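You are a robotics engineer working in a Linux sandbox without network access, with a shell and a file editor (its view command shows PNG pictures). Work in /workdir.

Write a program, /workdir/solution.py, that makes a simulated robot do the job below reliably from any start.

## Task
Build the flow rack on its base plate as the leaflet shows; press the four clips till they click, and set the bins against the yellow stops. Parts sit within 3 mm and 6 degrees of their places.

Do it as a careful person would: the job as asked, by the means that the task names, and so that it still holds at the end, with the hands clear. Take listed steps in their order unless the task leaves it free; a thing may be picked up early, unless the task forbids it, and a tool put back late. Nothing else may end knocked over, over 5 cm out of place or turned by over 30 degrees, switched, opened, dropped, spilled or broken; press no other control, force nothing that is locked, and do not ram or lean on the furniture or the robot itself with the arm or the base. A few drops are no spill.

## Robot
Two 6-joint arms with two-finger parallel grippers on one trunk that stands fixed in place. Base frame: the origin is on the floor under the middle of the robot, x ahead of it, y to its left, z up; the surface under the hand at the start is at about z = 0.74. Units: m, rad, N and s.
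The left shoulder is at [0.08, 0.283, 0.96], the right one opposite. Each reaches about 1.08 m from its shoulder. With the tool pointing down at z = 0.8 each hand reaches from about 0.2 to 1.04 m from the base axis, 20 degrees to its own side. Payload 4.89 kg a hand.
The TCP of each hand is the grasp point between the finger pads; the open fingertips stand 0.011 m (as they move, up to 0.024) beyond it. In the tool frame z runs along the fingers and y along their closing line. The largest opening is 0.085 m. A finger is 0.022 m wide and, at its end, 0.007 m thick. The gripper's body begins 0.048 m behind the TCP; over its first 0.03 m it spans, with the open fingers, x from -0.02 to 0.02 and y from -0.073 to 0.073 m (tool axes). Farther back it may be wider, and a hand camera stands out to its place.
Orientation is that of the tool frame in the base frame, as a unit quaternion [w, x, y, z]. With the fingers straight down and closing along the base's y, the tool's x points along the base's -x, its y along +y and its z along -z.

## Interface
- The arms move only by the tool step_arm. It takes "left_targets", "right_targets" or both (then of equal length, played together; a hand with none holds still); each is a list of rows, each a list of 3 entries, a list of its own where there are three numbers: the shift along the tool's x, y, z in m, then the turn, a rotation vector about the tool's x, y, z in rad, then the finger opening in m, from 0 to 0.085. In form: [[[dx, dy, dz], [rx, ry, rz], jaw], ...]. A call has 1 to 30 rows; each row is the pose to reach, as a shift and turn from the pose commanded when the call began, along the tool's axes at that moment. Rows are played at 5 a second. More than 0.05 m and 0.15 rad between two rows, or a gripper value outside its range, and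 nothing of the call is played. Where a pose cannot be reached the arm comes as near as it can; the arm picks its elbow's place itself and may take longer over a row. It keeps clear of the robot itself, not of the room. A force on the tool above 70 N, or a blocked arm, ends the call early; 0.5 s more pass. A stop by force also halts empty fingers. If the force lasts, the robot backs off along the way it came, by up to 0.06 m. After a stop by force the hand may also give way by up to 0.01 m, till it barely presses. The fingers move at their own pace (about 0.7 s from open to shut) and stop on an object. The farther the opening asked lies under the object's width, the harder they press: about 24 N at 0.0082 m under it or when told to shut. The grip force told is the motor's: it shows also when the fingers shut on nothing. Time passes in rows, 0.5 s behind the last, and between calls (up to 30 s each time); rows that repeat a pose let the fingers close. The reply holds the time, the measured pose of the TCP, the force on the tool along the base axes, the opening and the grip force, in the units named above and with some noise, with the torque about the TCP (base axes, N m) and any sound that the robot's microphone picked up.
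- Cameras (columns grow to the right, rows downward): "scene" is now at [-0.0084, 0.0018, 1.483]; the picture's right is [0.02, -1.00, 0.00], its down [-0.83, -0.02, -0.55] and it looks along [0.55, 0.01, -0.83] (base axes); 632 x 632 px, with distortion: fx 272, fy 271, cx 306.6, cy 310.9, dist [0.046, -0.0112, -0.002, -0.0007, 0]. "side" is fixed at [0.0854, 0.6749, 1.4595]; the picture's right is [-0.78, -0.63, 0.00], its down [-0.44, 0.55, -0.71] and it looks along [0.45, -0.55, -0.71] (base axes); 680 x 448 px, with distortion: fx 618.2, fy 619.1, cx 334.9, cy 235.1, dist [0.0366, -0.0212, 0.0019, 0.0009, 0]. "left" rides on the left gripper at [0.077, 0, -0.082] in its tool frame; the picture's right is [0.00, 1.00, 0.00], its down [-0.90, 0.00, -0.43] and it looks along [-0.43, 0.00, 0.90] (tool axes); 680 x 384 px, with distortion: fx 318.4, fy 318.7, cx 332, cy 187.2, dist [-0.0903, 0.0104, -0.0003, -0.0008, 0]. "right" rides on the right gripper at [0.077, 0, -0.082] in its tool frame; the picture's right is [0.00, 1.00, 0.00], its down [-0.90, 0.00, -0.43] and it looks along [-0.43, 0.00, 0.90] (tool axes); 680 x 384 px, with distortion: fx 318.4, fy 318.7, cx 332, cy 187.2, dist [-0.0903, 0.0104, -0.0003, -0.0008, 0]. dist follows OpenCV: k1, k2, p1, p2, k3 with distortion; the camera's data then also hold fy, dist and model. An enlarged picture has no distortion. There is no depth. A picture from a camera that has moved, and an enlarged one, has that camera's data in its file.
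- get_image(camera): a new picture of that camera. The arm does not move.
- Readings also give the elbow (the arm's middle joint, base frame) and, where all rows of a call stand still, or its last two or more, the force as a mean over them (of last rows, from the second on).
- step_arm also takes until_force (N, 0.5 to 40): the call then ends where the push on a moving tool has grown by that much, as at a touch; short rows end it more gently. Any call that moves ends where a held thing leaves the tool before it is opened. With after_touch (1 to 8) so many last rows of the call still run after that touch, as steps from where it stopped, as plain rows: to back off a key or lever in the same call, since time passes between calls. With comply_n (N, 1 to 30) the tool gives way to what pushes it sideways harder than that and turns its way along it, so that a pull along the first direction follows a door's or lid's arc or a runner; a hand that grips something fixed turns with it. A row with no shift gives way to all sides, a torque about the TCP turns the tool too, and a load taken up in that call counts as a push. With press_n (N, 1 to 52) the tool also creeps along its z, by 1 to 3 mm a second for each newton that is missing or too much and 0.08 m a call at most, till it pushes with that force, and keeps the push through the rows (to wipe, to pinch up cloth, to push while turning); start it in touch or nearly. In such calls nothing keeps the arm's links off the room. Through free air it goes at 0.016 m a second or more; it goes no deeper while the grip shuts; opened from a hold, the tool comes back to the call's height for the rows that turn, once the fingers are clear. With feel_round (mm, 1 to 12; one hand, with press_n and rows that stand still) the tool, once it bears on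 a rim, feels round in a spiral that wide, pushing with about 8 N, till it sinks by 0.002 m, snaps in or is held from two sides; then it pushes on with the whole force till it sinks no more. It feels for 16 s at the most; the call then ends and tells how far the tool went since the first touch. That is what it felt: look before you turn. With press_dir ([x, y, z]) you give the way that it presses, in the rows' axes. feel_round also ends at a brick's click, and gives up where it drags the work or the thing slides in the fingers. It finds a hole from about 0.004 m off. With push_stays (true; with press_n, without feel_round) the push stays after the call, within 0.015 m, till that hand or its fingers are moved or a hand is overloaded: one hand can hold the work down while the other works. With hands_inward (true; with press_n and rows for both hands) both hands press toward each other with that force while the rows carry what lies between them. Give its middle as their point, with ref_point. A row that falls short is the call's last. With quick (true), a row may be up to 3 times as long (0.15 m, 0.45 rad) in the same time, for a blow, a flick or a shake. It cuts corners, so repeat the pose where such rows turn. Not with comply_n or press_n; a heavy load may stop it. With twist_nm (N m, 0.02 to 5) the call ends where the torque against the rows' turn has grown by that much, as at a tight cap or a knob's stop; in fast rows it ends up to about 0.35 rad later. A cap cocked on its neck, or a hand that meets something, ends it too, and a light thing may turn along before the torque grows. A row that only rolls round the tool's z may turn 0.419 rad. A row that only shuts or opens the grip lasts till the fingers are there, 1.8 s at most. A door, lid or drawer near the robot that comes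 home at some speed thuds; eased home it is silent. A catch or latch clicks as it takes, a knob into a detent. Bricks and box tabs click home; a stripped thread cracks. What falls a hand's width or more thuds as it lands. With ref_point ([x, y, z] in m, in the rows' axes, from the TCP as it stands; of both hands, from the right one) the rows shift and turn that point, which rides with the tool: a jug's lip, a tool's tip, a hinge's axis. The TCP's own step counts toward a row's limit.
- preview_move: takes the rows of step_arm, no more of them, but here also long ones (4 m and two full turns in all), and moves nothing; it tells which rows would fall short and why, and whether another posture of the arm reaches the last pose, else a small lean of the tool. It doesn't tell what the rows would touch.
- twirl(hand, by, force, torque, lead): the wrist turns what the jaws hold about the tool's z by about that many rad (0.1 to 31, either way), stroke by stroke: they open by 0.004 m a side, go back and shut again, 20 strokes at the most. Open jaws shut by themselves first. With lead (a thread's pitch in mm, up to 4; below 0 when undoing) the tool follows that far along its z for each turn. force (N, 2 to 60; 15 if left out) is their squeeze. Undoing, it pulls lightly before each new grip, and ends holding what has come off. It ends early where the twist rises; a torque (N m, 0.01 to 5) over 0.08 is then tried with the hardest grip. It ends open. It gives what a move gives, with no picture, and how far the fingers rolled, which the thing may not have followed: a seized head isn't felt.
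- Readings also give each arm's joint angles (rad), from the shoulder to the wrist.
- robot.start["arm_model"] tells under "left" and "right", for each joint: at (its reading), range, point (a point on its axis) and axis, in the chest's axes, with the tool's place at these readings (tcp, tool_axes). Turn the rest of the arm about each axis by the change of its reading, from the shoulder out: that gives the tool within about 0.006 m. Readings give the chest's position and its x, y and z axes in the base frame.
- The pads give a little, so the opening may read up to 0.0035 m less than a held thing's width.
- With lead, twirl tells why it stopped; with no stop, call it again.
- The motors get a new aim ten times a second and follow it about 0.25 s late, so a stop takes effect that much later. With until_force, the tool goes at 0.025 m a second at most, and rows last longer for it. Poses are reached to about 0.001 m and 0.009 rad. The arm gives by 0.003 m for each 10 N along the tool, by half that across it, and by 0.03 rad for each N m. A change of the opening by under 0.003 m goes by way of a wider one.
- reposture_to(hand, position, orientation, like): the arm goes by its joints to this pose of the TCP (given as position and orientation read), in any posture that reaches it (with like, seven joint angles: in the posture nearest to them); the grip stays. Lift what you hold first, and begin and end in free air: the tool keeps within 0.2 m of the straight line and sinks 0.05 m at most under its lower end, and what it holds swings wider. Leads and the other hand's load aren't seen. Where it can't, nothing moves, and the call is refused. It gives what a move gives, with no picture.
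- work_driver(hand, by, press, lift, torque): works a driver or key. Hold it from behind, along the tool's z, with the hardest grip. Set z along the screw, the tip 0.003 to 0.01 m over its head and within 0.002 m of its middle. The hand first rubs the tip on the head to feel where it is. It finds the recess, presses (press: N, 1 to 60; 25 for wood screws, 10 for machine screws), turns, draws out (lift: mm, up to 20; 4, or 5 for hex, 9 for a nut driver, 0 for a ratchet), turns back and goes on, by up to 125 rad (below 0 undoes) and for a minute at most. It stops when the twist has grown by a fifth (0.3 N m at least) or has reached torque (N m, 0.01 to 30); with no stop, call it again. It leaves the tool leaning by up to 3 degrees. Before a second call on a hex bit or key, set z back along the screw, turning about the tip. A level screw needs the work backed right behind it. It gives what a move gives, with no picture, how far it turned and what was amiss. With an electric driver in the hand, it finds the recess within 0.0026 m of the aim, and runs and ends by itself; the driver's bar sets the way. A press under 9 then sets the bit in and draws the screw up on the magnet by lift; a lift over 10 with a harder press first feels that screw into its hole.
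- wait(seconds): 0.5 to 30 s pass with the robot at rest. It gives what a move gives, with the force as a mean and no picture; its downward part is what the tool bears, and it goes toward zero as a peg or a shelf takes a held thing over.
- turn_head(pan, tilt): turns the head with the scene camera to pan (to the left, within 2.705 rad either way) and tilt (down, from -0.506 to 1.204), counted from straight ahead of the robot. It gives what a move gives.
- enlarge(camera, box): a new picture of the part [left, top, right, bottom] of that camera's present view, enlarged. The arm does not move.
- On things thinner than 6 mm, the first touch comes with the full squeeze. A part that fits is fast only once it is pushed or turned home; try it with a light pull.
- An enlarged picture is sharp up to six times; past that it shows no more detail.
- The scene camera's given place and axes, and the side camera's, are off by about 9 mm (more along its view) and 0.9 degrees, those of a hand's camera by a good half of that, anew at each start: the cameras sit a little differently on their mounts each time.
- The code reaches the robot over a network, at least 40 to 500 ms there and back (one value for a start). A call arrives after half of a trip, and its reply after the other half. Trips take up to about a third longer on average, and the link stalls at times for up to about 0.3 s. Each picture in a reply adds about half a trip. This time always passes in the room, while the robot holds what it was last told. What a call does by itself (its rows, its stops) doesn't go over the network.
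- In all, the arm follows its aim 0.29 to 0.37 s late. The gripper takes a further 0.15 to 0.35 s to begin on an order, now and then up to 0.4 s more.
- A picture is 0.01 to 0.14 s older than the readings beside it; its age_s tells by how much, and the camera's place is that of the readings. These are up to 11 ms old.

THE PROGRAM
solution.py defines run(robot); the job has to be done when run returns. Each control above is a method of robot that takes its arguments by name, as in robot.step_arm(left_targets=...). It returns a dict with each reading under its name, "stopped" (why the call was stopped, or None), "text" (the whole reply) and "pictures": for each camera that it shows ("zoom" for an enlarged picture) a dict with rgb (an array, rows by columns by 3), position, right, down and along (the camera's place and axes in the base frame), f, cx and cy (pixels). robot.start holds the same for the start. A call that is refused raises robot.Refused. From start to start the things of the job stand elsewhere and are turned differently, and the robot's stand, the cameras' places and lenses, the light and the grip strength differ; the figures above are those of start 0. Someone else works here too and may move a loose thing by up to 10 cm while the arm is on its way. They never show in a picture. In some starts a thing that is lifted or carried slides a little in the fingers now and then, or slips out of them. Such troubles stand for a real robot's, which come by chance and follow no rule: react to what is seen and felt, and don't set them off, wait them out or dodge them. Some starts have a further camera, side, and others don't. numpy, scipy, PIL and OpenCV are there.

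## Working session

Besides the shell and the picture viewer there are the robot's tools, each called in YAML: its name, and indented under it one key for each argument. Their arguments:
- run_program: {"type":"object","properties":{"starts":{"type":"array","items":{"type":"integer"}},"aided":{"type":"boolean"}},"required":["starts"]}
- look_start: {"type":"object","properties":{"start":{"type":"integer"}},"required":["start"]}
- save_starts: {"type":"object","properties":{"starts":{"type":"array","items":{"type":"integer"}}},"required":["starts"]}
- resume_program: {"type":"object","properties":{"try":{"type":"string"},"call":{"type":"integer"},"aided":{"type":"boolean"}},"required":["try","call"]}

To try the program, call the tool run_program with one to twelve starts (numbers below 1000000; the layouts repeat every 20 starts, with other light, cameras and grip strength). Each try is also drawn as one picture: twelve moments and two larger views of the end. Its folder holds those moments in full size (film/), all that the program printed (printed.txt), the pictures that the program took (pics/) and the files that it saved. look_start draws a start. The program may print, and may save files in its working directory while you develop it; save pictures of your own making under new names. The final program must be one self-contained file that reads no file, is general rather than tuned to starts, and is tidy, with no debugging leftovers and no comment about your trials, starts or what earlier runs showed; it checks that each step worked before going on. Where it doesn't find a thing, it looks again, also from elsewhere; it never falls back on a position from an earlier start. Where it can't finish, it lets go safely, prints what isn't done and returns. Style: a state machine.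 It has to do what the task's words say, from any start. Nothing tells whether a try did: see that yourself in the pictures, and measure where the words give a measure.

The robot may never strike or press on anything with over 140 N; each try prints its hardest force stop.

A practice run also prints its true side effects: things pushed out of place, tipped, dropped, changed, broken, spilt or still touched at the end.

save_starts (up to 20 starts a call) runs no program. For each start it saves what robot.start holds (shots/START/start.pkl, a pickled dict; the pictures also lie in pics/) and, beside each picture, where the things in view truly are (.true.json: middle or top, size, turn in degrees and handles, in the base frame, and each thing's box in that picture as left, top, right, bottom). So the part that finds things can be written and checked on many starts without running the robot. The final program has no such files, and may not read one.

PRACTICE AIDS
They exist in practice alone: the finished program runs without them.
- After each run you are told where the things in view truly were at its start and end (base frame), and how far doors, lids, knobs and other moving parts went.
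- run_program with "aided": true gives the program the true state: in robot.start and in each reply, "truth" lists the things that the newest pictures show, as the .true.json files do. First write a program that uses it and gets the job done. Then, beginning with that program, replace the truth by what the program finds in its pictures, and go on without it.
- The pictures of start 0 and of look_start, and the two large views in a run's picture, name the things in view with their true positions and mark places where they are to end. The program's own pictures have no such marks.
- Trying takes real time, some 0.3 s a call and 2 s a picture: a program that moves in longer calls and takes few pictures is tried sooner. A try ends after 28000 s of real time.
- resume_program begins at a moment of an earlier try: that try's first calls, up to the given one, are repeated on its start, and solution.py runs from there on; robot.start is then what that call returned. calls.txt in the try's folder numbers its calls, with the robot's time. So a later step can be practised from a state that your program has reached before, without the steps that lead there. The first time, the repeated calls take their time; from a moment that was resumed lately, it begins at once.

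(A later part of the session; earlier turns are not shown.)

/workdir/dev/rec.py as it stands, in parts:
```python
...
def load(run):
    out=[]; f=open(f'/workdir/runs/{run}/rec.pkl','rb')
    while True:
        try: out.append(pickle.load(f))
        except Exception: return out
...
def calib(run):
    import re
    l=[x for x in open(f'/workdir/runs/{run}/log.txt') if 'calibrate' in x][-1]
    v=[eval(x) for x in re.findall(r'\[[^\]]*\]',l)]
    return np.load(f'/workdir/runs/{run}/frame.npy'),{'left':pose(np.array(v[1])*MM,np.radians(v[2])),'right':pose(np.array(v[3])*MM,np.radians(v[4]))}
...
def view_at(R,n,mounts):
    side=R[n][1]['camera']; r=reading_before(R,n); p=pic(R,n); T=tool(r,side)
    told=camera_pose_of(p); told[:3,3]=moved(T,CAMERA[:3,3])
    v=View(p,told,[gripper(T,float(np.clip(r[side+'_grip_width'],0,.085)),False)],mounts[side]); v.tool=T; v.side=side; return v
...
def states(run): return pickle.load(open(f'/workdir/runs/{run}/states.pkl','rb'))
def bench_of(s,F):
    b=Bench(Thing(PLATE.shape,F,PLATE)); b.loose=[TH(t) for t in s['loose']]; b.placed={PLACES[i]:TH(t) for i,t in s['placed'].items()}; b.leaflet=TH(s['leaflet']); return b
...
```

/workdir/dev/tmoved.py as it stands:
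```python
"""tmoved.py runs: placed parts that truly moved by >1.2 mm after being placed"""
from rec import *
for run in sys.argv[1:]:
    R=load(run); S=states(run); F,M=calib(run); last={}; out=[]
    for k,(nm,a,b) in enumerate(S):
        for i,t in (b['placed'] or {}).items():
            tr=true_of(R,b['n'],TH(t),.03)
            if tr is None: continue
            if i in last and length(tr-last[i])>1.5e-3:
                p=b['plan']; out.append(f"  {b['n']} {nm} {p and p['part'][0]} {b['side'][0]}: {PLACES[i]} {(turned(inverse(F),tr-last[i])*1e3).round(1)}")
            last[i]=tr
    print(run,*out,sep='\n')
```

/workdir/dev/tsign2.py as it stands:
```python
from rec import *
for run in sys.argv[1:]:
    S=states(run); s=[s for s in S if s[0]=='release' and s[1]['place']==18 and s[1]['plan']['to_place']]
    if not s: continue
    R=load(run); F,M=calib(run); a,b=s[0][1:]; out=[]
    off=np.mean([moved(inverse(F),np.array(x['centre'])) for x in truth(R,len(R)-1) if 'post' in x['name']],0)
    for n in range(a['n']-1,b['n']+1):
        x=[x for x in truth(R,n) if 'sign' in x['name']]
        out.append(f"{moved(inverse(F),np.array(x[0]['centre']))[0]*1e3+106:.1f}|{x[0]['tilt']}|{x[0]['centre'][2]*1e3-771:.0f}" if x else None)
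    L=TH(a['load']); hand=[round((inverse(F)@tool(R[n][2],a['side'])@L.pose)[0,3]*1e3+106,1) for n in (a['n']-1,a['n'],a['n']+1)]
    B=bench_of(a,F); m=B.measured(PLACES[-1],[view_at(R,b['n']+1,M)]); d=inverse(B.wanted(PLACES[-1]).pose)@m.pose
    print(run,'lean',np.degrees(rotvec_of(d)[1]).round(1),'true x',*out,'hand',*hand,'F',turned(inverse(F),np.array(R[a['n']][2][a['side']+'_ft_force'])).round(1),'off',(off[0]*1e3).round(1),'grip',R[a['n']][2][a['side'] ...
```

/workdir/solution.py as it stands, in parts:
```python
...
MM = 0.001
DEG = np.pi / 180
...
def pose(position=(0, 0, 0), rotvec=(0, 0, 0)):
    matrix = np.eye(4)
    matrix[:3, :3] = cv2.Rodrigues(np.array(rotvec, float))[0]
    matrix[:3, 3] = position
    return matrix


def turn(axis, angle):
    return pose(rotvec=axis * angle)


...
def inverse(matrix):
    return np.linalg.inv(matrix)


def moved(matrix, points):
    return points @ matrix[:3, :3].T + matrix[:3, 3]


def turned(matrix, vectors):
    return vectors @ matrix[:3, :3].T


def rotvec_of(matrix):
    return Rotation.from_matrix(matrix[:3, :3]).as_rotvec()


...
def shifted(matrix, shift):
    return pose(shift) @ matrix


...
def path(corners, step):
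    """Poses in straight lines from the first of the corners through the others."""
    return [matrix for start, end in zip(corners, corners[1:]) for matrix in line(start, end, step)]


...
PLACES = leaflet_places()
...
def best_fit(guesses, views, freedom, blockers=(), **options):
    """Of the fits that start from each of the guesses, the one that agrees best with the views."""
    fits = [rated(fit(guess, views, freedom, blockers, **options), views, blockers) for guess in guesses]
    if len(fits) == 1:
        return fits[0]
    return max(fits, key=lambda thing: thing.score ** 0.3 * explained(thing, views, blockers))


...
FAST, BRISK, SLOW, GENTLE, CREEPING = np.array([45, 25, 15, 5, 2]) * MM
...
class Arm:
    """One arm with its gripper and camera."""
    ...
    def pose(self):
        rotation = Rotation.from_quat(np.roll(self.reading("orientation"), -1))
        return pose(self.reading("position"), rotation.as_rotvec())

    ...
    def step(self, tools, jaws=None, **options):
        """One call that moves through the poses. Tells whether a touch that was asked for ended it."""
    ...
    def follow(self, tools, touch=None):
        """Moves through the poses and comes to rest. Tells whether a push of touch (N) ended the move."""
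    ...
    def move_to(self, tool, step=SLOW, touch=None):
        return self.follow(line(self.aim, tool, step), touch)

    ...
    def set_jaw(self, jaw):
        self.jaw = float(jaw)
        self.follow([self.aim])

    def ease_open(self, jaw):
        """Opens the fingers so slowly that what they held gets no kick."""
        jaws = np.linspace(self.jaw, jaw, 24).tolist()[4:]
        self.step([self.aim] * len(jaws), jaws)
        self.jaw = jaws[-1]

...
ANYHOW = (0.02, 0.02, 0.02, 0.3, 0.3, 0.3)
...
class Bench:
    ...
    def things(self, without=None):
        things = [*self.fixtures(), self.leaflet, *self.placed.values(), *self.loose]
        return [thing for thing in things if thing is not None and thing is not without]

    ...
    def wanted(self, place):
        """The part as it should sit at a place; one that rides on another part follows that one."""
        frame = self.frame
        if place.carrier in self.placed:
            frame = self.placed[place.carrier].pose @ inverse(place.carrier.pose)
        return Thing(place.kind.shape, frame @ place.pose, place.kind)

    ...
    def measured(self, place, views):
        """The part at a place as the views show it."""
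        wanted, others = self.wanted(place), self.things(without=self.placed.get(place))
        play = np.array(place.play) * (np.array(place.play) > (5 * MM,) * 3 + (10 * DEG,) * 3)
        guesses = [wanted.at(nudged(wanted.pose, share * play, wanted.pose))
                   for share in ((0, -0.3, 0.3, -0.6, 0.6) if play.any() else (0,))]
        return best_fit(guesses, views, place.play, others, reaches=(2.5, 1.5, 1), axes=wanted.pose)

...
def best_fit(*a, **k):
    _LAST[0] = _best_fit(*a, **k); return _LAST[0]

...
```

run_program:
  starts: [57,60,61,63,64,65,66,67]
  aided: true

```text
start 57: the program ran to its end; ended at 808 s after 376 calls; force stops 0; side effects: none; picture: runs/027_start57/film.png
truly, at the start (base frame, m): long cream post middle [0.274, -0.108, 0.787], turned 170.0 degrees; black pipe saddle middle [0.262, 0.104, 0.762], turned -179.0 degrees; long cream post middle [0.341, -0.115, 0.787], turned 20.0 degrees; black pipe saddle middle [0.251, -0.275, 0.762], turned -122.0 degrees; short blue post middle [0.386, 0.251, 0.775], turned -13.0 degrees; black pipe saddle middle [0.251, 0.18, 0.762], turned -87.0 degrees; short blue post middle [0.22, -0.044, 0.775], turned -60.0 degrees; black pipe saddle middle [0.225, -0.167, 0.762], turned 116.0 degrees; grey pipe rail middle [0.486, 0.17, 0.76], turned 0.0 degrees; grey pipe rail middle [0.496, -0.029, 0.762], turned 106.0 degrees; white glide track middle [0.515, 0.242, 0.759], turned -91.0 degrees; small red bin middle [0.333, 0.15, 0.761], turned -170.0 degrees; white glide track middle [0.495, -0.24, 0.759], turned -93.0 degrees; small yellow bin middle [0.341, -0.208, 0.761], turned 0.0 degrees; green sign middle [0.256, 0.01, 0.766], turned -90.0 degrees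; steel pipe clip middle [0.354, 0.046, 0.753], turned 24.0 degrees
truly, at the end (base frame, m): long cream post middle [0.561, -0.075, 0.795], turned -170.0 degrees; black pipe saddle middle [0.561, 0.095, 0.845], turned 90.0 degrees; long cream post middle [0.561, 0.095, 0.795], turned 55.0 degrees; black pipe saddle middle [0.431, -0.075, 0.82], turned -90.0 degrees; short blue post middle [0.431, 0.095, 0.783], turned -43.0 degrees; black pipe saddle middle [0.561, -0.075, 0.845], turned -90.0 degrees; short blue post middle [0.431, -0.075, 0.783], turned -74.0 degrees; black pipe saddle middle [0.432, 0.095, 0.82], turned 90.0 degrees; grey pipe rail middle [0.432, 0.009, 0.836], turned 90.0 degrees; grey pipe rail middle [0.562, 0.01, 0.861], turned 90.0 degrees; white glide track middle [0.494, -0.027, 0.862], turned -90.0 degrees; small red bin middle [0.438, 0.046, 0.876], turned -90.0 degrees; white glide track middle [0.494, 0.046, 0.862], turned -90.0 degrees; small yellow bin middle [0.439, -0.027, 0.876], turned -90.0 degrees; green sign middle [0.391, 0.01, 0.771], turned 90.0 degrees; steel pipe clip middle [0.561, 0.095, 0.866], turned -90.0 degrees
The flow rack is built.

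start 60: the program ran to its end; ended at 1285 s after 505 calls; force stops 0; side effects: none; picture: runs/027_start60/film.png
truly, at the start (base frame, m): long cream post middle [0.382, -0.1, 0.787], turned -172.0 degrees; black pipe saddle middle [0.314, 0.142, 0.762], turned -69.0 degrees; long cream post middle [0.348, -0.227, 0.787], turned -42.0 degrees; black pipe saddle middle [0.303, -0.019, 0.762], turned -150.0 degrees; short blue post middle [0.38, 0.189, 0.775], turned -172.0 degrees; black pipe saddle middle [0.315, 0.242, 0.762], turned -165.0 degrees; short blue post middle [0.381, -0.03, 0.775], turned -91.0 degrees; black pipe saddle middle [0.307, -0.12, 0.762], turned -66.0 degrees; grey pipe rail middle [0.56, 0.125, 0.762], turned 125.0 degrees; grey pipe rail middle [0.536, -0.1, 0.76], turned 0.0 degrees; white glide track middle [0.539, 0.293, 0.759], turned -94.0 degrees; small red bin middle [0.396, 0.288, 0.761], turned 1.0 degrees; white glide track middle [0.668, -0.184, 0.759], turned 100.0 degrees; small yellow bin middle [0.431, -0.21, 0.761], turned -120.0 degrees; green sign middle [0.306, 0.06, 0.766], turned -90.0 degrees; steel pipe clip middle [0.4, 0.123, 0.753], turned -87.0 degrees
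truly, at the end (base frame, m): long cream post middle [0.611, 0.145, 0.795], turned -143.0 degrees; black pipe saddle middle [0.611, 0.145, 0.845], turned -90.0 degrees; long cream post middle [0.611, -0.025, 0.795], turned -25.0 degrees; black pipe saddle middle [0.481, 0.145, 0.82], turned 90.0 degrees; short blue post middle [0.481, -0.025, 0.783], turned 162.0 degrees; black pipe saddle middle [0.481, -0.025, 0.82], turned 90.0 degrees; short blue post middle [0.481, 0.145, 0.783], turned -86.0 degrees; black pipe saddle middle [0.611, -0.025, 0.845], turned -90.0 degrees; grey pipe rail middle [0.611, 0.059, 0.861], turned 90.0 degrees; grey pipe rail middle [0.482, 0.059, 0.836], turned 90.0 degrees; white glide track middle [0.543, 0.096, 0.862], turned -90.0 degrees; small red bin middle [0.487, 0.096, 0.876], turned -90.0 degrees; white glide track middle [0.543, 0.023, 0.862], turned -90.0 degrees; small yellow bin middle [0.489, 0.022, 0.876], turned -90.0 degrees; green sign middle [0.44, 0.06, 0.771], turned 90.0 degrees; steel pipe clip middle [0.481, -0.025, 0.841], turned -90.0 degrees
saddle (front right), grasp: the fingers closed to 30 mm
clip (front right), carry: stopped in row 18 (right hand): the held thing left the tool; the commanded pose is now the measured one
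sign (front slot): not seen in its place
The flow rack is built.

start 61: the program ran to its end; ended at 1067 s after 491 calls; force stops 0; side effects: none; picture: runs/027_start61/film.png
truly, at the start (base frame, m): long cream post middle [0.66, 0.144, 0.787], turned -78.0 degrees; black pipe saddle middle [0.666, -0.049, 0.762], turned -95.0 degrees; long cream post middle [0.918, -0.199, 0.787], turned -117.0 degrees; black pipe saddle middle [0.714, -0.175, 0.762], turned 9.0 degrees; short blue post middle [0.398, 0.105, 0.775], turned -10.0 degrees; black pipe saddle middle [0.478, 0.024, 0.762], turned -91.0 degrees; short blue post middle [0.575, 0.119, 0.775], turned 34.0 degrees; black pipe saddle middle [0.734, -0.093, 0.762], turned 105.0 degrees; grey pipe rail middle [0.768, 0.089, 0.762], turned 65.0 degrees; grey pipe rail middle [0.874, -0.045, 0.76], turned 45.0 degrees; white glide track middle [0.601, 0.262, 0.759], turned -43.0 degrees; small red bin middle [0.5, 0.152, 0.761], turned 36.0 degrees; white glide track middle [0.928, -0.097, 0.759], turned -42.0 degrees; small yellow bin middle [0.836, -0.231, 0.761], turned 139.0 degrees; green sign middle [0.598, -0.095, 0.766], turned -45.0 degrees; steel pipe clip middle [0.555, -0.017, 0.753], turned 134.0 degrees
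truly, at the end (base frame, m): long cream post middle [0.754, 0.181, 0.795], turned -74.0 degrees; black pipe saddle middle [0.874, 0.06, 0.845], turned 135.0 degrees; long cream post middle [0.874, 0.061, 0.795], turned -127.0 degrees; black pipe saddle middle [0.662, 0.089, 0.82], turned -45.0 degrees; short blue post middle [0.782, -0.031, 0.783], turned -40.0 degrees; black pipe saddle middle [0.754, 0.181, 0.845], turned -45.0 degrees; short blue post middle [0.662, 0.089, 0.783], turned 32.0 degrees; black pipe saddle middle [0.782, -0.031, 0.82], turned -45.0 degrees; grey pipe rail middle [0.814, 0.12, 0.861], turned -45.0 degrees; grey pipe rail middle [0.722, 0.03, 0.836], turned 135.0 degrees; white glide track middle [0.74, 0.099, 0.862], turned -45.0 degrees; small red bin middle [0.7, 0.059, 0.876], turned -45.0 degrees; white glide track middle [0.792, 0.046, 0.862], turned -45.0 degrees; small yellow bin middle [0.752, 0.008, 0.876], turned -45.0 degrees; green sign middle [0.693, 0.0, 0.771], turned 135.0 degrees; steel pipe clip middle [0.874, 0.06, 0.866], turned -45.0 degrees
saddle (back right), grasp: the hand touched something on its way
sign (front slot): not seen in its place
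The flow rack is built.

start 63: the program ran to its end; ended at 866 s after 379 calls; force stops 0; side effects: none; picture: runs/027_start63/film.png
truly, at the start (base frame, m): long cream post middle [0.474, -0.004, 0.787], turned -90.0 degrees; black pipe saddle middle [0.427, -0.135, 0.762], turned -43.0 degrees; long cream post middle [0.57, -0.134, 0.787], turned 168.0 degrees; black pipe saddle middle [0.534, -0.288, 0.762], turned 114.0 degrees; short blue post middle [0.481, -0.089, 0.775], turned 116.0 degrees; black pipe saddle middle [0.371, -0.085, 0.762], turned -164.0 degrees; short blue post middle [0.435, -0.202, 0.775], turned 140.0 degrees; black pipe saddle middle [0.663, -0.289, 0.762], turned -8.0 degrees; grey pipe rail middle [0.684, -0.018, 0.762], turned 138.0 degrees; grey pipe rail middle [0.768, -0.151, 0.76], turned 45.0 degrees; white glide track middle [0.504, 0.148, 0.759], turned -51.0 degrees; small red bin middle [0.395, 0.047, 0.761], turned 50.0 degrees; white glide track middle [0.907, -0.13, 0.759], turned -43.0 degrees; small yellow bin middle [0.796, -0.268, 0.761], turned 41.0 degrees; green sign middle [0.492, -0.201, 0.766], turned -45.0 degrees; steel pipe clip middle [0.603, -0.243, 0.753], turned 146.0 degrees
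truly, at the end (base frame, m): long cream post middle [0.768, -0.045, 0.795], turned -120.0 degrees; black pipe saddle middle [0.556, -0.017, 0.82], turned -45.0 degrees; long cream post middle [0.648, 0.075, 0.795], turned 171.0 degrees; black pipe saddle middle [0.676, -0.137, 0.82], turned 135.0 degrees; short blue post middle [0.556, -0.017, 0.783], turned 120.0 degrees; black pipe saddle middle [0.768, -0.045, 0.845], turned 136.0 degrees; short blue post middle [0.676, -0.137, 0.783], turned 135.0 degrees; black pipe saddle middle [0.648, 0.075, 0.845], turned -45.0 degrees; grey pipe rail middle [0.708, 0.015, 0.861], turned 135.0 degrees; grey pipe rail middle [0.617, -0.077, 0.836], turned 135.0 degrees; white glide track middle [0.635, -0.008, 0.862], turned -45.0 degrees; small red bin middle [0.595, -0.047, 0.876], turned -45.0 degrees; white glide track middle [0.686, -0.059, 0.862], turned -45.0 degrees; small yellow bin middle [0.647, -0.098, 0.876], turned -45.0 degrees; green sign middle [0.587, -0.106, 0.771], turned 135.0 degrees; steel pipe clip middle [0.768, -0.045, 0.866], turned 135.0 degrees
The flow rack is built.

start 64: the program ran to its end; ended at 1504 s after 701 calls; force stops 0; side effects: none; picture: runs/027_start64/film.png
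truly, at the start (base frame, m): long cream post middle [0.628, -0.224, 0.787], turned -85.0 degrees; black pipe saddle middle [0.443, -0.047, 0.762], turned -36.0 degrees; long cream post middle [0.673, -0.424, 0.787], turned 108.0 degrees; black pipe saddle middle [0.546, -0.275, 0.762], turned -19.0 degrees; short blue post middle [0.503, -0.075, 0.775], turned -179.0 degrees; black pipe saddle middle [0.411, -0.103, 0.762], turned -41.0 degrees; short blue post middle [0.817, -0.311, 0.775], turned -73.0 degrees; black pipe saddle middle [0.601, -0.308, 0.762], turned -39.0 degrees; grey pipe rail middle [0.542, 0.075, 0.76], turned 45.0 degrees; grey pipe rail middle [0.768, -0.151, 0.76], turned 45.0 degrees; white glide track middle [0.525, 0.162, 0.759], turned -39.0 degrees; small red bin middle [0.386, 0.015, 0.761], turned 51.0 degrees; white glide track middle [0.892, -0.173, 0.759], turned 121.0 degrees; small yellow bin middle [0.736, -0.321, 0.761], turned 55.0 degrees; green sign middle [0.492, -0.201, 0.766], turned -45.0 degrees; steel pipe clip middle [0.531, -0.13, 0.753], turned -37.0 degrees
truly, at the end (base frame, m): long cream post middle [0.768, -0.045, 0.795], turned -79.0 degrees; black pipe saddle middle [0.556, -0.017, 0.82], turned -45.0 degrees; long cream post middle [0.648, 0.075, 0.795], turned 154.0 degrees; black pipe saddle middle [0.648, 0.075, 0.845], turned -45.0 degrees; short blue post middle [0.556, -0.017, 0.783], turned -176.0 degrees; black pipe saddle middle [0.676, -0.137, 0.82], turned -45.0 degrees; short blue post middle [0.676, -0.137, 0.783], turned -56.0 degrees; black pipe saddle middle [0.768, -0.046, 0.845], turned -45.0 degrees; grey pipe rail middle [0.616, -0.077, 0.836], turned 135.0 degrees; grey pipe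 rail middle [0.708, 0.014, 0.861], turned 135.0 degrees; white glide track middle [0.634, -0.008, 0.862], turned -45.0 degrees; small red bin middle [0.595, -0.045, 0.876], turned -46.0 degrees; white glide track middle [0.685, -0.059, 0.862], turned -45.0 degrees; small yellow bin middle [0.646, -0.099, 0.876], turned -46.0 degrees; green sign middle [0.585, -0.107, 0.771], turned 135.0 degrees; steel pipe clip middle [0.676, -0.137, 0.841], turned -45.0 degrees
saddle (back left), grasp: the fingers closed to 31 mm
saddle (back left), carry: stopped in row 8 (right hand): the held thing left the tool; the commanded pose is now the measured one
saddle (front right), carry: stopped in row 10 (right hand): the held thing left the tool; the commanded pose is now the measured one
yellow bin (right), carry: stopped in row 18 (right hand): the held thing left the tool; the commanded pose is now the measured one
sign (front slot): not seen in its place
Not done: sign (front slot).

start 65: the program ran to its end; ended at 927 s after 442 calls; force stops 0; side effects: none; picture: runs/027_start65/film.png
truly, at the start (base frame, m): long cream post middle [0.331, -0.19, 0.787], turned 97.0 degrees; black pipe saddle middle [0.263, -0.242, 0.762], turned -4.0 degrees; long cream post middle [0.323, -0.531, 0.787], turned -89.0 degrees; black pipe saddle middle [0.233, -0.421, 0.762], turned -11.0 degrees; short blue post middle [0.358, -0.249, 0.775], turned -28.0 degrees; black pipe saddle middle [0.264, -0.182, 0.762], turned -79.0 degrees; short blue post middle [0.356, -0.444, 0.775], turned -92.0 degrees; black pipe saddle middle [0.255, -0.519, 0.762], turned -62.0 degrees; grey pipe rail middle [0.478, -0.257, 0.762], turned -56.0 degrees; grey pipe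 rail middle [0.486, -0.5, 0.76], turned 0.0 degrees; white glide track middle [0.504, -0.1, 0.759], turned 83.0 degrees; small red bin middle [0.349, -0.096, 0.761], turned -6.0 degrees; white glide track middle [0.489, -0.575, 0.759], turned -89.0 degrees; small yellow bin middle [0.331, -0.62, 0.761], turned 0.0 degrees; green sign middle [0.256, -0.34, 0.766], turned -90.0 degrees; steel pipe clip middle [0.315, -0.308, 0.753], turned -78.0 degrees
truly, at the end (base frame, m): long cream post middle [0.561, -0.255, 0.795], turned 82.0 degrees; black pipe saddle middle [0.561, -0.425, 0.845], turned -90.0 degrees; long cream post middle [0.561, -0.425, 0.795], turned -55.0 degrees; black pipe saddle middle [0.431, -0.425, 0.82], turned -90.0 degrees; short blue post middle [0.431, -0.255, 0.783], turned -43.0 degrees; black pipe saddle middle [0.561, -0.255, 0.845], turned -90.0 degrees; short blue post middle [0.431, -0.425, 0.783], turned -68.0 degrees; black pipe saddle middle [0.432, -0.255, 0.82], turned 90.0 degrees; grey pipe rail middle [0.431, -0.339, 0.836], turned 90.0 degrees; grey pipe rail middle [0.561, -0.34, 0.861], turned 90.0 degrees; white glide track middle [0.493, -0.376, 0.862], turned -90.0 degrees; small red bin middle [0.438, -0.303, 0.876], turned -90.0 degrees; white glide track middle [0.493, -0.303, 0.862], turned -90.0 degrees; small yellow bin middle [0.438, -0.376, 0.876], turned -90.0 degrees; green sign middle [0.389, -0.34, 0.771], turned 90.0 degrees; steel pipe clip middle [0.561, -0.425, 0.866], turned -90.0 degrees
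clip (back left), grasp: the fingers closed to 30 mm
sign (front slot): not seen in its place
The flow rack is built.

start 66: the program ran to its end; ended at 816 s after 391 calls; force stops 0; side effects: none; picture: runs/027_start66/film.png
truly, at the start (base frame, m): long cream post middle [0.49, -0.041, 0.787], turned 31.0 degrees; black pipe saddle middle [0.464, 0.058, 0.762], turned -25.0 degrees; long cream post middle [0.735, -0.044, 0.787], turned -90.0 degrees; black pipe saddle middle [0.665, -0.026, 0.762], turned -55.0 degrees; short blue post middle [0.518, 0.099, 0.775], turned 47.0 degrees; black pipe saddle middle [0.406, 0.085, 0.762], turned -48.0 degrees; short blue post middle [0.645, -0.155, 0.775], turned 150.0 degrees; black pipe saddle middle [0.745, -0.12, 0.762], turned 34.0 degrees; grey pipe rail middle [0.577, 0.252, 0.76], turned 45.0 degrees; grey pipe rail middle [0.7, 0.119, 0.762], turned -52.0 degrees; white glide track middle [0.511, 0.327, 0.759], turned -47.0 degrees; small red bin middle [0.447, 0.163, 0.761], turned 50.0 degrees; white glide track middle [0.862, -0.047, 0.759], turned -64.0 degrees; small yellow bin middle [0.767, -0.197, 0.761], turned -31.0 degrees; green sign middle [0.527, -0.024, 0.766], turned -45.0 degrees; steel pipe clip middle [0.544, 0.034, 0.753], turned -108.0 degrees
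truly, at the end (base frame, m): long cream post middle [0.683, 0.252, 0.795], turned 63.0 degrees; black pipe saddle middle [0.683, 0.252, 0.845], turned -45.0 degrees; long cream post middle [0.803, 0.132, 0.795], turned -90.0 degrees; black pipe saddle middle [0.591, 0.16, 0.82], turned -45.0 degrees; short blue post middle [0.591, 0.16, 0.783], turned 54.0 degrees; black pipe saddle middle [0.803, 0.131, 0.845], turned -45.0 degrees; short blue post middle [0.712, 0.04, 0.783], turned 175.0 degrees; black pipe saddle middle [0.712, 0.04, 0.82], turned 135.0 degrees; grey pipe rail middle [0.652, 0.1, 0.836], turned 135.0 degrees; grey pipe rail middle [0.744, 0.191, 0.861], turned -45.0 degrees; white glide track middle [0.669, 0.17, 0.862], turned -45.0 degrees; small red bin middle [0.629, 0.131, 0.876], turned -45.0 degrees; white glide track middle [0.72, 0.118, 0.862], turned -45.0 degrees; small yellow bin middle [0.681, 0.079, 0.876], turned -45.0 degrees; green sign middle [0.622, 0.071, 0.771], turned 135.0 degrees; steel pipe clip middle [0.592, 0.16, 0.841], turned -45.0 degrees
The flow rack is built.

start 67: the program ran to its end; ended at 797 s after 381 calls; force stops 0; side effects: none; picture: runs/027_start67/film.png
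truly, at the start (base frame, m): long cream post middle [0.474, 0.17, 0.787], turned -41.0 degrees; black pipe saddle middle [0.443, 0.027, 0.762], turned -10.0 degrees; long cream post middle [0.693, -0.077, 0.787], turned -106.0 degrees; black pipe saddle middle [0.574, -0.1, 0.762], turned -172.0 degrees; short blue post middle [0.628, -0.066, 0.775], turned -143.0 degrees; black pipe saddle middle [0.416, 0.093, 0.762], turned -60.0 degrees; short blue post middle [0.486, -0.037, 0.775], turned 75.0 degrees; black pipe saddle middle [0.647, -0.139, 0.762], turned -169.0 degrees; grey pipe rail middle [0.671, 0.202, 0.762], turned 136.0 degrees; grey pipe rail middle [0.803, 0.025, 0.76], turned 45.0 degrees; white glide track middle [0.501, 0.304, 0.759], turned -51.0 degrees; small red bin middle [0.392, 0.2, 0.761], turned 56.0 degrees; white glide track middle [0.874, -0.046, 0.759], turned 121.0 degrees; small yellow bin middle [0.786, -0.164, 0.761], turned 35.0 degrees; green sign middle [0.527, -0.024, 0.766], turned -45.0 degrees; steel pipe clip middle [0.501, 0.072, 0.753], turned -61.0 degrees
truly, at the end (base frame, m): long cream post middle [0.683, 0.251, 0.795], turned -20.0 degrees; black pipe saddle middle [0.683, 0.252, 0.845], turned -45.0 degrees; long cream post middle [0.803, 0.132, 0.795], turned -84.0 degrees; black pipe saddle middle [0.592, 0.16, 0.82], turned 135.0 degrees; short blue post middle [0.591, 0.16, 0.783], turned -129.0 degrees; black pipe saddle middle [0.803, 0.132, 0.845], turned -45.0 degrees; short blue post middle [0.712, 0.04, 0.783], turned 56.0 degrees; black pipe saddle middle [0.712, 0.04, 0.82], turned 135.0 degrees; grey pipe rail middle [0.743, 0.192, 0.861], turned -45.0 degrees; grey pipe rail middle [0.652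, 0.1, 0.836], turned 135.0 degrees; white glide track middle [0.669, 0.169, 0.862], turned -45.0 degrees; small red bin middle [0.63, 0.13, 0.876], turned -45.0 degrees; white glide track middle [0.721, 0.118, 0.862], turned -46.0 degrees; small yellow bin middle [0.681, 0.08, 0.876], turned -45.0 degrees; green sign middle [0.623, 0.071, 0.771], turned 135.0 degrees; steel pipe clip middle [0.683, 0.252, 0.866], turned -45.0 degrees
The flow rack is built.
```

```bash
cd /workdir/dev; export OMP_NUM_THREADS=1; R=$(cd ../runs; ls -d 027_*); python3 tmoved.py $R | grep -v "^027"; python3 tsign2.py $R; grep -h "choose   track (right" ../runs/027_*/log.txt | sed 's/  */ /g' | cut -c75-150; n=$(grep -n "choose   sign" ../runs/027_start64/log.txt | head -1 | cut -d: -f1); tail -n +$n ../runs/027_start64/log.txt | sed 's/  */ /g' | cut -c1-170; for s in 60 61 65; do grep "choose   sign\|examine sign" ../runs/027_start$s/log.txt | sed 's/  */ /g' | cut -c1-170; tail -5 ../runs/027_start$s/log.txt | grep verify| sed 's/  */ /g'; done
```

```text
  474 seat yellow bin r: track (right) [-2.1  0.7  0. ]
027_start57 lean 3.8 true x 0.5|0|17 -0.5|0|0 0.5|4|0 0.5|4|0 hand 0.1 -1.0 0.3 F [0.5 0.1 1.3] off -0.5 grip 34.0
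027_start60 lean 5.5 true x 0.1|0|19 0.1|0|0 2.1|6|0 2.1|6|0 hand 0.1 -0.0 -0.1 F [ 1.3 -0.2  1.9] off 0.1 grip 22.5
027_start61 lean -5.4 true x -1.6|0|17 -0.2|0|0 -0.9|6|0 -0.9|6|0 hand -0.4 1.5 -1.1 F [3.3 0.2 0.8] off 0.6 grip 40.6
027_start63 lean 1.7 true x -0.3|0|16 0.4|0|0 0.4|2|0 0.4|2|0 hand -0.6 -0.5 -0.4 F [ 0.3 -0.3  0.9] off 0.4 grip 23.9
027_start64 lean -5.6 true x -1.6|0|18 -0.1|1|0 -1.6|6|0 -1.6|6|0 hand -1.3 0.5 -0.4 F [0.6 0.1 1.3] off 0.6 grip 23.7
027_start65 lean 5.5 true x -1.2|0|17 -0.2|0|0 1.8|5|0 1.8|5|0 hand -1.5 -0.4 -0.4 F [-0.8  0.   1. ] off -0.2 grip 29.5
027_start66 lean 0.3 true x -0.1|0|17 -0.1|0|0 -0.1|0|0 -0.1|0|0 hand -0.4 -0.2 -0.0 F [-0.7  0.4  0.9] off 0.2 grip 39.6
027_start67 lean -0.2 true x 1.2|0|17 0.5|0|0 0.5|0|0 0.5|0|0 hand 0.9 0.5 0.4 F [ 1.  -0.6  0.9] off -0.1 grip 22.4
-> track (right) h3.0 w56 tilt 0/11 gap 6.0/6.0
4] -> track (right) h3.0 w56 tilt 0/11 gap 6.0/6.0
-> track (right) h4.0 w56 tilt 0/11 gap 6.0/6.0
 -> track (right) h3.0 w56 tilt 0/11 gap 6.0/3.5
 -> track (right) h3.0 w56 tilt 0/11 gap 6.0/6.0
-> track (right) h3.0 w56 tilt 0/11 gap 6.0/6.0
-> track (right) h3.0 w56 tilt 0/11 gap 6.0/6.0
-> track (right) h3.0 w56 tilt 0/11 gap 6.0/6.0
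#494 1048+0 c0.4 choose sign (front slot) right sign at [491.9, -200.5, 765.3] -> sign (front slot) h0.0 w70 tilt 30/30 gap 6.0/6.0
#496 1048+4 c0.1 approach s0.87->0.80 [-0.6, -0.7, 0.0]
#499 1052+9 c0.0 grasp w70.2
#502 1062+9 c0.2 carry 
#505 1070+0 c0.5 align inhand [-0.3, 0.4, 0.3] [-0.0, -0.2, -0.3] s0.91
#506 1070+7 c0.0 seat off [-0.5, 0.4, -0.1] [0.3, 0.5, -0.0] F[0.4, 0.5, 1.3] click False
#508 1078+8 c0.0 release >VERIFY 
#520 examine sign s0.84 no s0.83 [585.8, -107.3, 772.5] up [0.1, -0.04, -0.99]
#510 1086+21 c5.0 verify >SEARCH s0.83 [-1.2, -0.1, 2.2] [-177.4, -0.3, -9.3]
#530 examine sign s0.59 no s0.54 [581.5, -111.5, 769.7] up [0.16, -0.02, -0.99]
#537 examine sign s0.82 OK s0.88 [585.6, -107.3, 769.7] up [0.1, -0.0, -1.0]
#520 1107+78 c33.6 search >CHOOSE lack [] 
#544 1185+0 c1.0 choose sign (front slot) >SURVEY 
#544 1185+81 c3.1 survey lack [] sig0.88
#583 1266+0 c1.0 choose sign (front slot) >SURVEY 
#583 1266+68 c3.3 survey lack [] sig0.88
#620 1334+0 c1.0 choose sign (front slot) >SURVEY 
#620 1334+75 c2.9 survey lack [] sig0.88
#658 1409+0 c0.8 choose sign (front slot) >SURVEY 
#658 1409+81 c3.0 survey lack [] sig0.88
#698 1490+0 c1.0 choose sign (front slot) >WITHDRAW 
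#698 1490+14 c0.0 withdraw 
#453 1146+0 c0.3 choose sign (front slot) right sign at [305.5, 59.5, 766.4] -> sign (front slot) h0.0 w70 tilt 30/30 gap 6.0/6.0
#478 examine sign s0.85 OK s0.89 [441.6, 59.6, 770.3] up [-0.11, -0.0, 0.99]
#478 1209+0 c0.4 choose sign (front slot) right sign at [441.6, 59.6, 770.3] -> sign (front slot) h4.0 w70 tilt 39/45 gap 6.0/6.0
#493 1256+0 c0.2 verify >CHOOSE s0.90 [0.1, -0.2, 0.0] [-0.0, 0.2, -0.2]
#432 929+0 c0.3 choose sign (front slot) right sign at [597.5, -95.6, 764.5] -> sign (front slot) h0.0 w70 tilt 30/30 gap 6.0/6.0
#458 examine sign s0.80 OK s0.83 [692.5, -0.7, 768.4] up [0.1, -0.0, 0.99]
#458 984+16 c1.1 choose sign (front slot) left sign at [692.5, -0.7, 768.4] -> sign (front slot) h4.0 w70 tilt 51/45 gap 6.0/6.0
#479 1041+0 c0.1 verify >CHOOSE s0.89 [1.1, -0.3, 0.0] [0.0, 0.2, -0.1]
#379 762+7 c0.5 choose sign (front slot) left sign at [256.3, -335.8, 765.7] -> sign (front slot) h0.0 w70 tilt 30/30 gap 6.0/6.0
#410 examine sign s0.85 OK s0.86 [391.9, -339.5, 770.1] up [-0.11, 0.01, 0.99]
#410 839+12 c0.2 choose sign (front slot) left sign at [391.9, -339.5, 770.1] -> sign (front slot) h4.0 w70 tilt 39/45 gap 6.0/6.0
#428 891+0 c0.1 verify >CHOOSE s0.85 [-0.2, 0.3, 0.0] [0.0, -1.2, -0.3]
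```

```bash
cd /workdir/dev; export OMP_NUM_THREADS=1; cat > t_tmp.py <<'E'
from rec import *
for run in sys.argv[1:]:
    R=load(run); S=states(run); F,M=calib(run)
    a,b=[(a,b) for nm,a,b in S if nm=='verify' and a['place']==18][0]
    V=[view_at(R,n,M) for n in range(a['n']+1,b['n']+1) if R[n][0]=='enlarge']; B=bench_of(a,F)
    m=B.measured(PLACES[-1],V); m=best_fit([m],V,ANYHOW,B.things(),reaches=(1,.7,.5)); d=inverse(B.wanted(PLACES[-1]).pose)@m.pose
    print(run,(d[:3,3]*1e3).round(1),np.degrees(rotvec_of(d)).round(2))
E
python3 t_tmp.py 027_start60 027_start61 027_start64 027_start65 023_start57
cat > mkexp.py <<'E'
from rec import *
run=sys.argv[1]; S=states(run); F,M=calib(run)
a=[s for s in S if s[0]=='seat' and s[1]['place']==18 and s[1]['plan']['to_place']][0][1]
src=''.join(open(f).read() for f in sorted(glob.glob('/workdir/src/[a-g]_*.py')))
src+=f"\nF=np.array({F.tolist()})\nPUT=np.array({a['plan']['put'].tolist()})\nSIDE='{a['side']}'\n"+open('exp_body.py').read()
open('/workdir/solution.py','w').write(src); print(a['n']+1)
E
cat > exp_body.py <<'E'
def run(robot):
    arm=Arm(robot,SIDE); arm.jaw=.058; rng=np.random.default_rng(2); res={}
    foot=F@pose((-.106,0,.013))
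    def state():
        x=[x for x in arm.reply['truth'] if 'sign' in x['name']][0]
        p=moved(inverse(foot),np.array(x['centre'])); return x['tilt']*(1 if p[0]>X0 else -1),p
    lean=lambda T,d:foot@turn(Y,d*DEG)@inverse(foot)@T
    X0=0
    robot.get_image(camera=SIDE); arm.set_jaw(.058)
    def rows(jaws): arm.step([arm.aim]*len(jaws),jaws); arm.jaw=jaws[-1]
    for rep in range(10):
        e=turned(F,np.append(rng.uniform(-1.1,1.1,2)*MM,0))
        for v in ('push ease','push steps','relax ease','relax steps','relax direct','light steps'):
            T=shifted(PUT,e)
            arm.move_to(shifted(T,.017*Z))
            for k in range(4):
                arm.move_to(shifted(arm.aim,(T[2,3]-.018-arm.aim[2,3])*Z),CREEPING/(2 if 'light' in v else 1),touch=2.5 if 'light' in v else 11)
                if arm.pose[2,3]-T[2,3]<.003: break
            h=arm.pose[2,3]-T[2,3]
            if 'relax' in v:
                arm.set_jaw(arm.jaw); arm.aim=arm.pose; h=arm.pose[2,3]-T[2,3]
                arm.follow(path([arm.aim,shifted(T,(h+.002)*Z),shifted(T,(h+.0004)*Z)],CREEPING/2))
            arm.set_jaw(arm.jaw); t0=state()[0]
            if 'ease' in v: arm.ease_open(.082)
            elif 'steps' in v: rows([.062,.0655,.0655,.069,.069,.069,.076,.076,.082])
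            else: arm.set_jaw(.082)
            t,p=state(); res.setdefault(v,[]).append(f'{"p"*k}{"!"*int(h>.003)}{abs(t0)}>{t}')
            off=turned(F,np.array([0,p[1],0]))
            arm.move_to(shifted(lean(PUT,t*.95*(abs(t)>1)),off)); arm.set_jaw(.058)
            arm.move_to(shifted(arm.aim,.016*Z),GENTLE)
    for v in res: print(v,*res[v])
E
python3 mkexp.py 027_start64
```

```text
027_start60 [ 1.7  0.2 -0.6] [0.04 5.89 0.07]
027_start61 [-0.5  0.  -0.6] [-0.06 -5.56 -0.08]
027_start64 [-1.   0.4  1.2] [ 0.36 -5.87 -0.06]
027_start65 [ 1.6  0.1 -0.4] [0.25 6.01 0.2 ]
023_start57 [-1.8 -0.6 -1.1] [-1.56 -5.45  0.06]
507
```

```bash
cd /workdir && ls && cat dev/exp_body.py && cat dev/mkexp.py
```

```text
build.sh
dev
pics
runs
shots
solution.py
src
start0
def run(robot):
    arm=Arm(robot,SIDE); arm.jaw=.058; rng=np.random.default_rng(2); res={}
    foot=F@pose((-.106,0,.013))
    def state():
        x=[x for x in arm.reply['truth'] if 'sign' in x['name']][0]
        p=moved(inverse(foot),np.array(x['centre'])); return x['tilt']*(1 if p[0]>X0 else -1),p
    lean=lambda T,d:foot@turn(Y,d*DEG)@inverse(foot)@T
    X0=0
    robot.get_image(camera=SIDE); arm.set_jaw(.058)
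    def rows(jaws): arm.step([arm.aim]*len(jaws),jaws); arm.jaw=jaws[-1]
    for rep in range(10):
        e=turned(F,np.append(rng.uniform(-1.1,1.1,2)*MM,0))
        for v in ('push ease','push steps','relax ease','relax steps','relax direct','light steps'):
            T=shifted(PUT,e)
            arm.move_to(shifted(T,.017*Z))
            for k in range(4):
                arm.move_to(shifted(arm.aim,(T[2,3]-.018-arm.aim[2,3])*Z),CREEPING/(2 if 'light' in v else 1),touch=2.5 if 'light' in v else 11)
                if arm.pose[2,3]-T[2,3]<.003: break
            h=arm.pose[2,3]-T[2,3]
            if 'relax' in v:
                arm.set_jaw(arm.jaw); arm.aim=arm.pose; h=arm.pose[2,3]-T[2,3]
                arm.follow(path([arm.aim,shifted(T,(h+.002)*Z),shifted(T,(h+.0004)*Z)],CREEPING/2))
            arm.set_jaw(arm.jaw); t0=state()[0]
            if 'ease' in v: arm.ease_open(.082)
            elif 'steps' in v: rows([.062,.0655,.0655,.069,.069,.069,.076,.076,.082])
            else: arm.set_jaw(.082)
            t,p=state(); res.setdefault(v,[]).append(f'{"p"*k}{"!"*int(h>.003)}{abs(t0)}>{t}')
            off=turned(F,np.array([0,p[1],0]))
            arm.move_to(shifted(lean(PUT,t*.95*(abs(t)>1)),off)); arm.set_jaw(.058)
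            arm.move_to(shifted(arm.aim,.016*Z),GENTLE)
    for v in res: print(v,*res[v])
from rec import *
run=sys.argv[1]; S=states(run); F,M=calib(run)
a=[s for s in S if s[0]=='seat' and s[1]['place']==18 and s[1]['plan']['to_place']][0][1]
src=''.join(open(f).read() for f in sorted(glob.glob('/workdir/src/[a-g]_*.py')))
src+=f"\nF=np.array({F.tolist()})\nPUT=np.array({a['plan']['put'].tolist()})\nSIDE='{a['side']}'\n"+open('exp_body.py').read()
open('/workdir/solution.py','w').write(src); print(a['n']+1)
```

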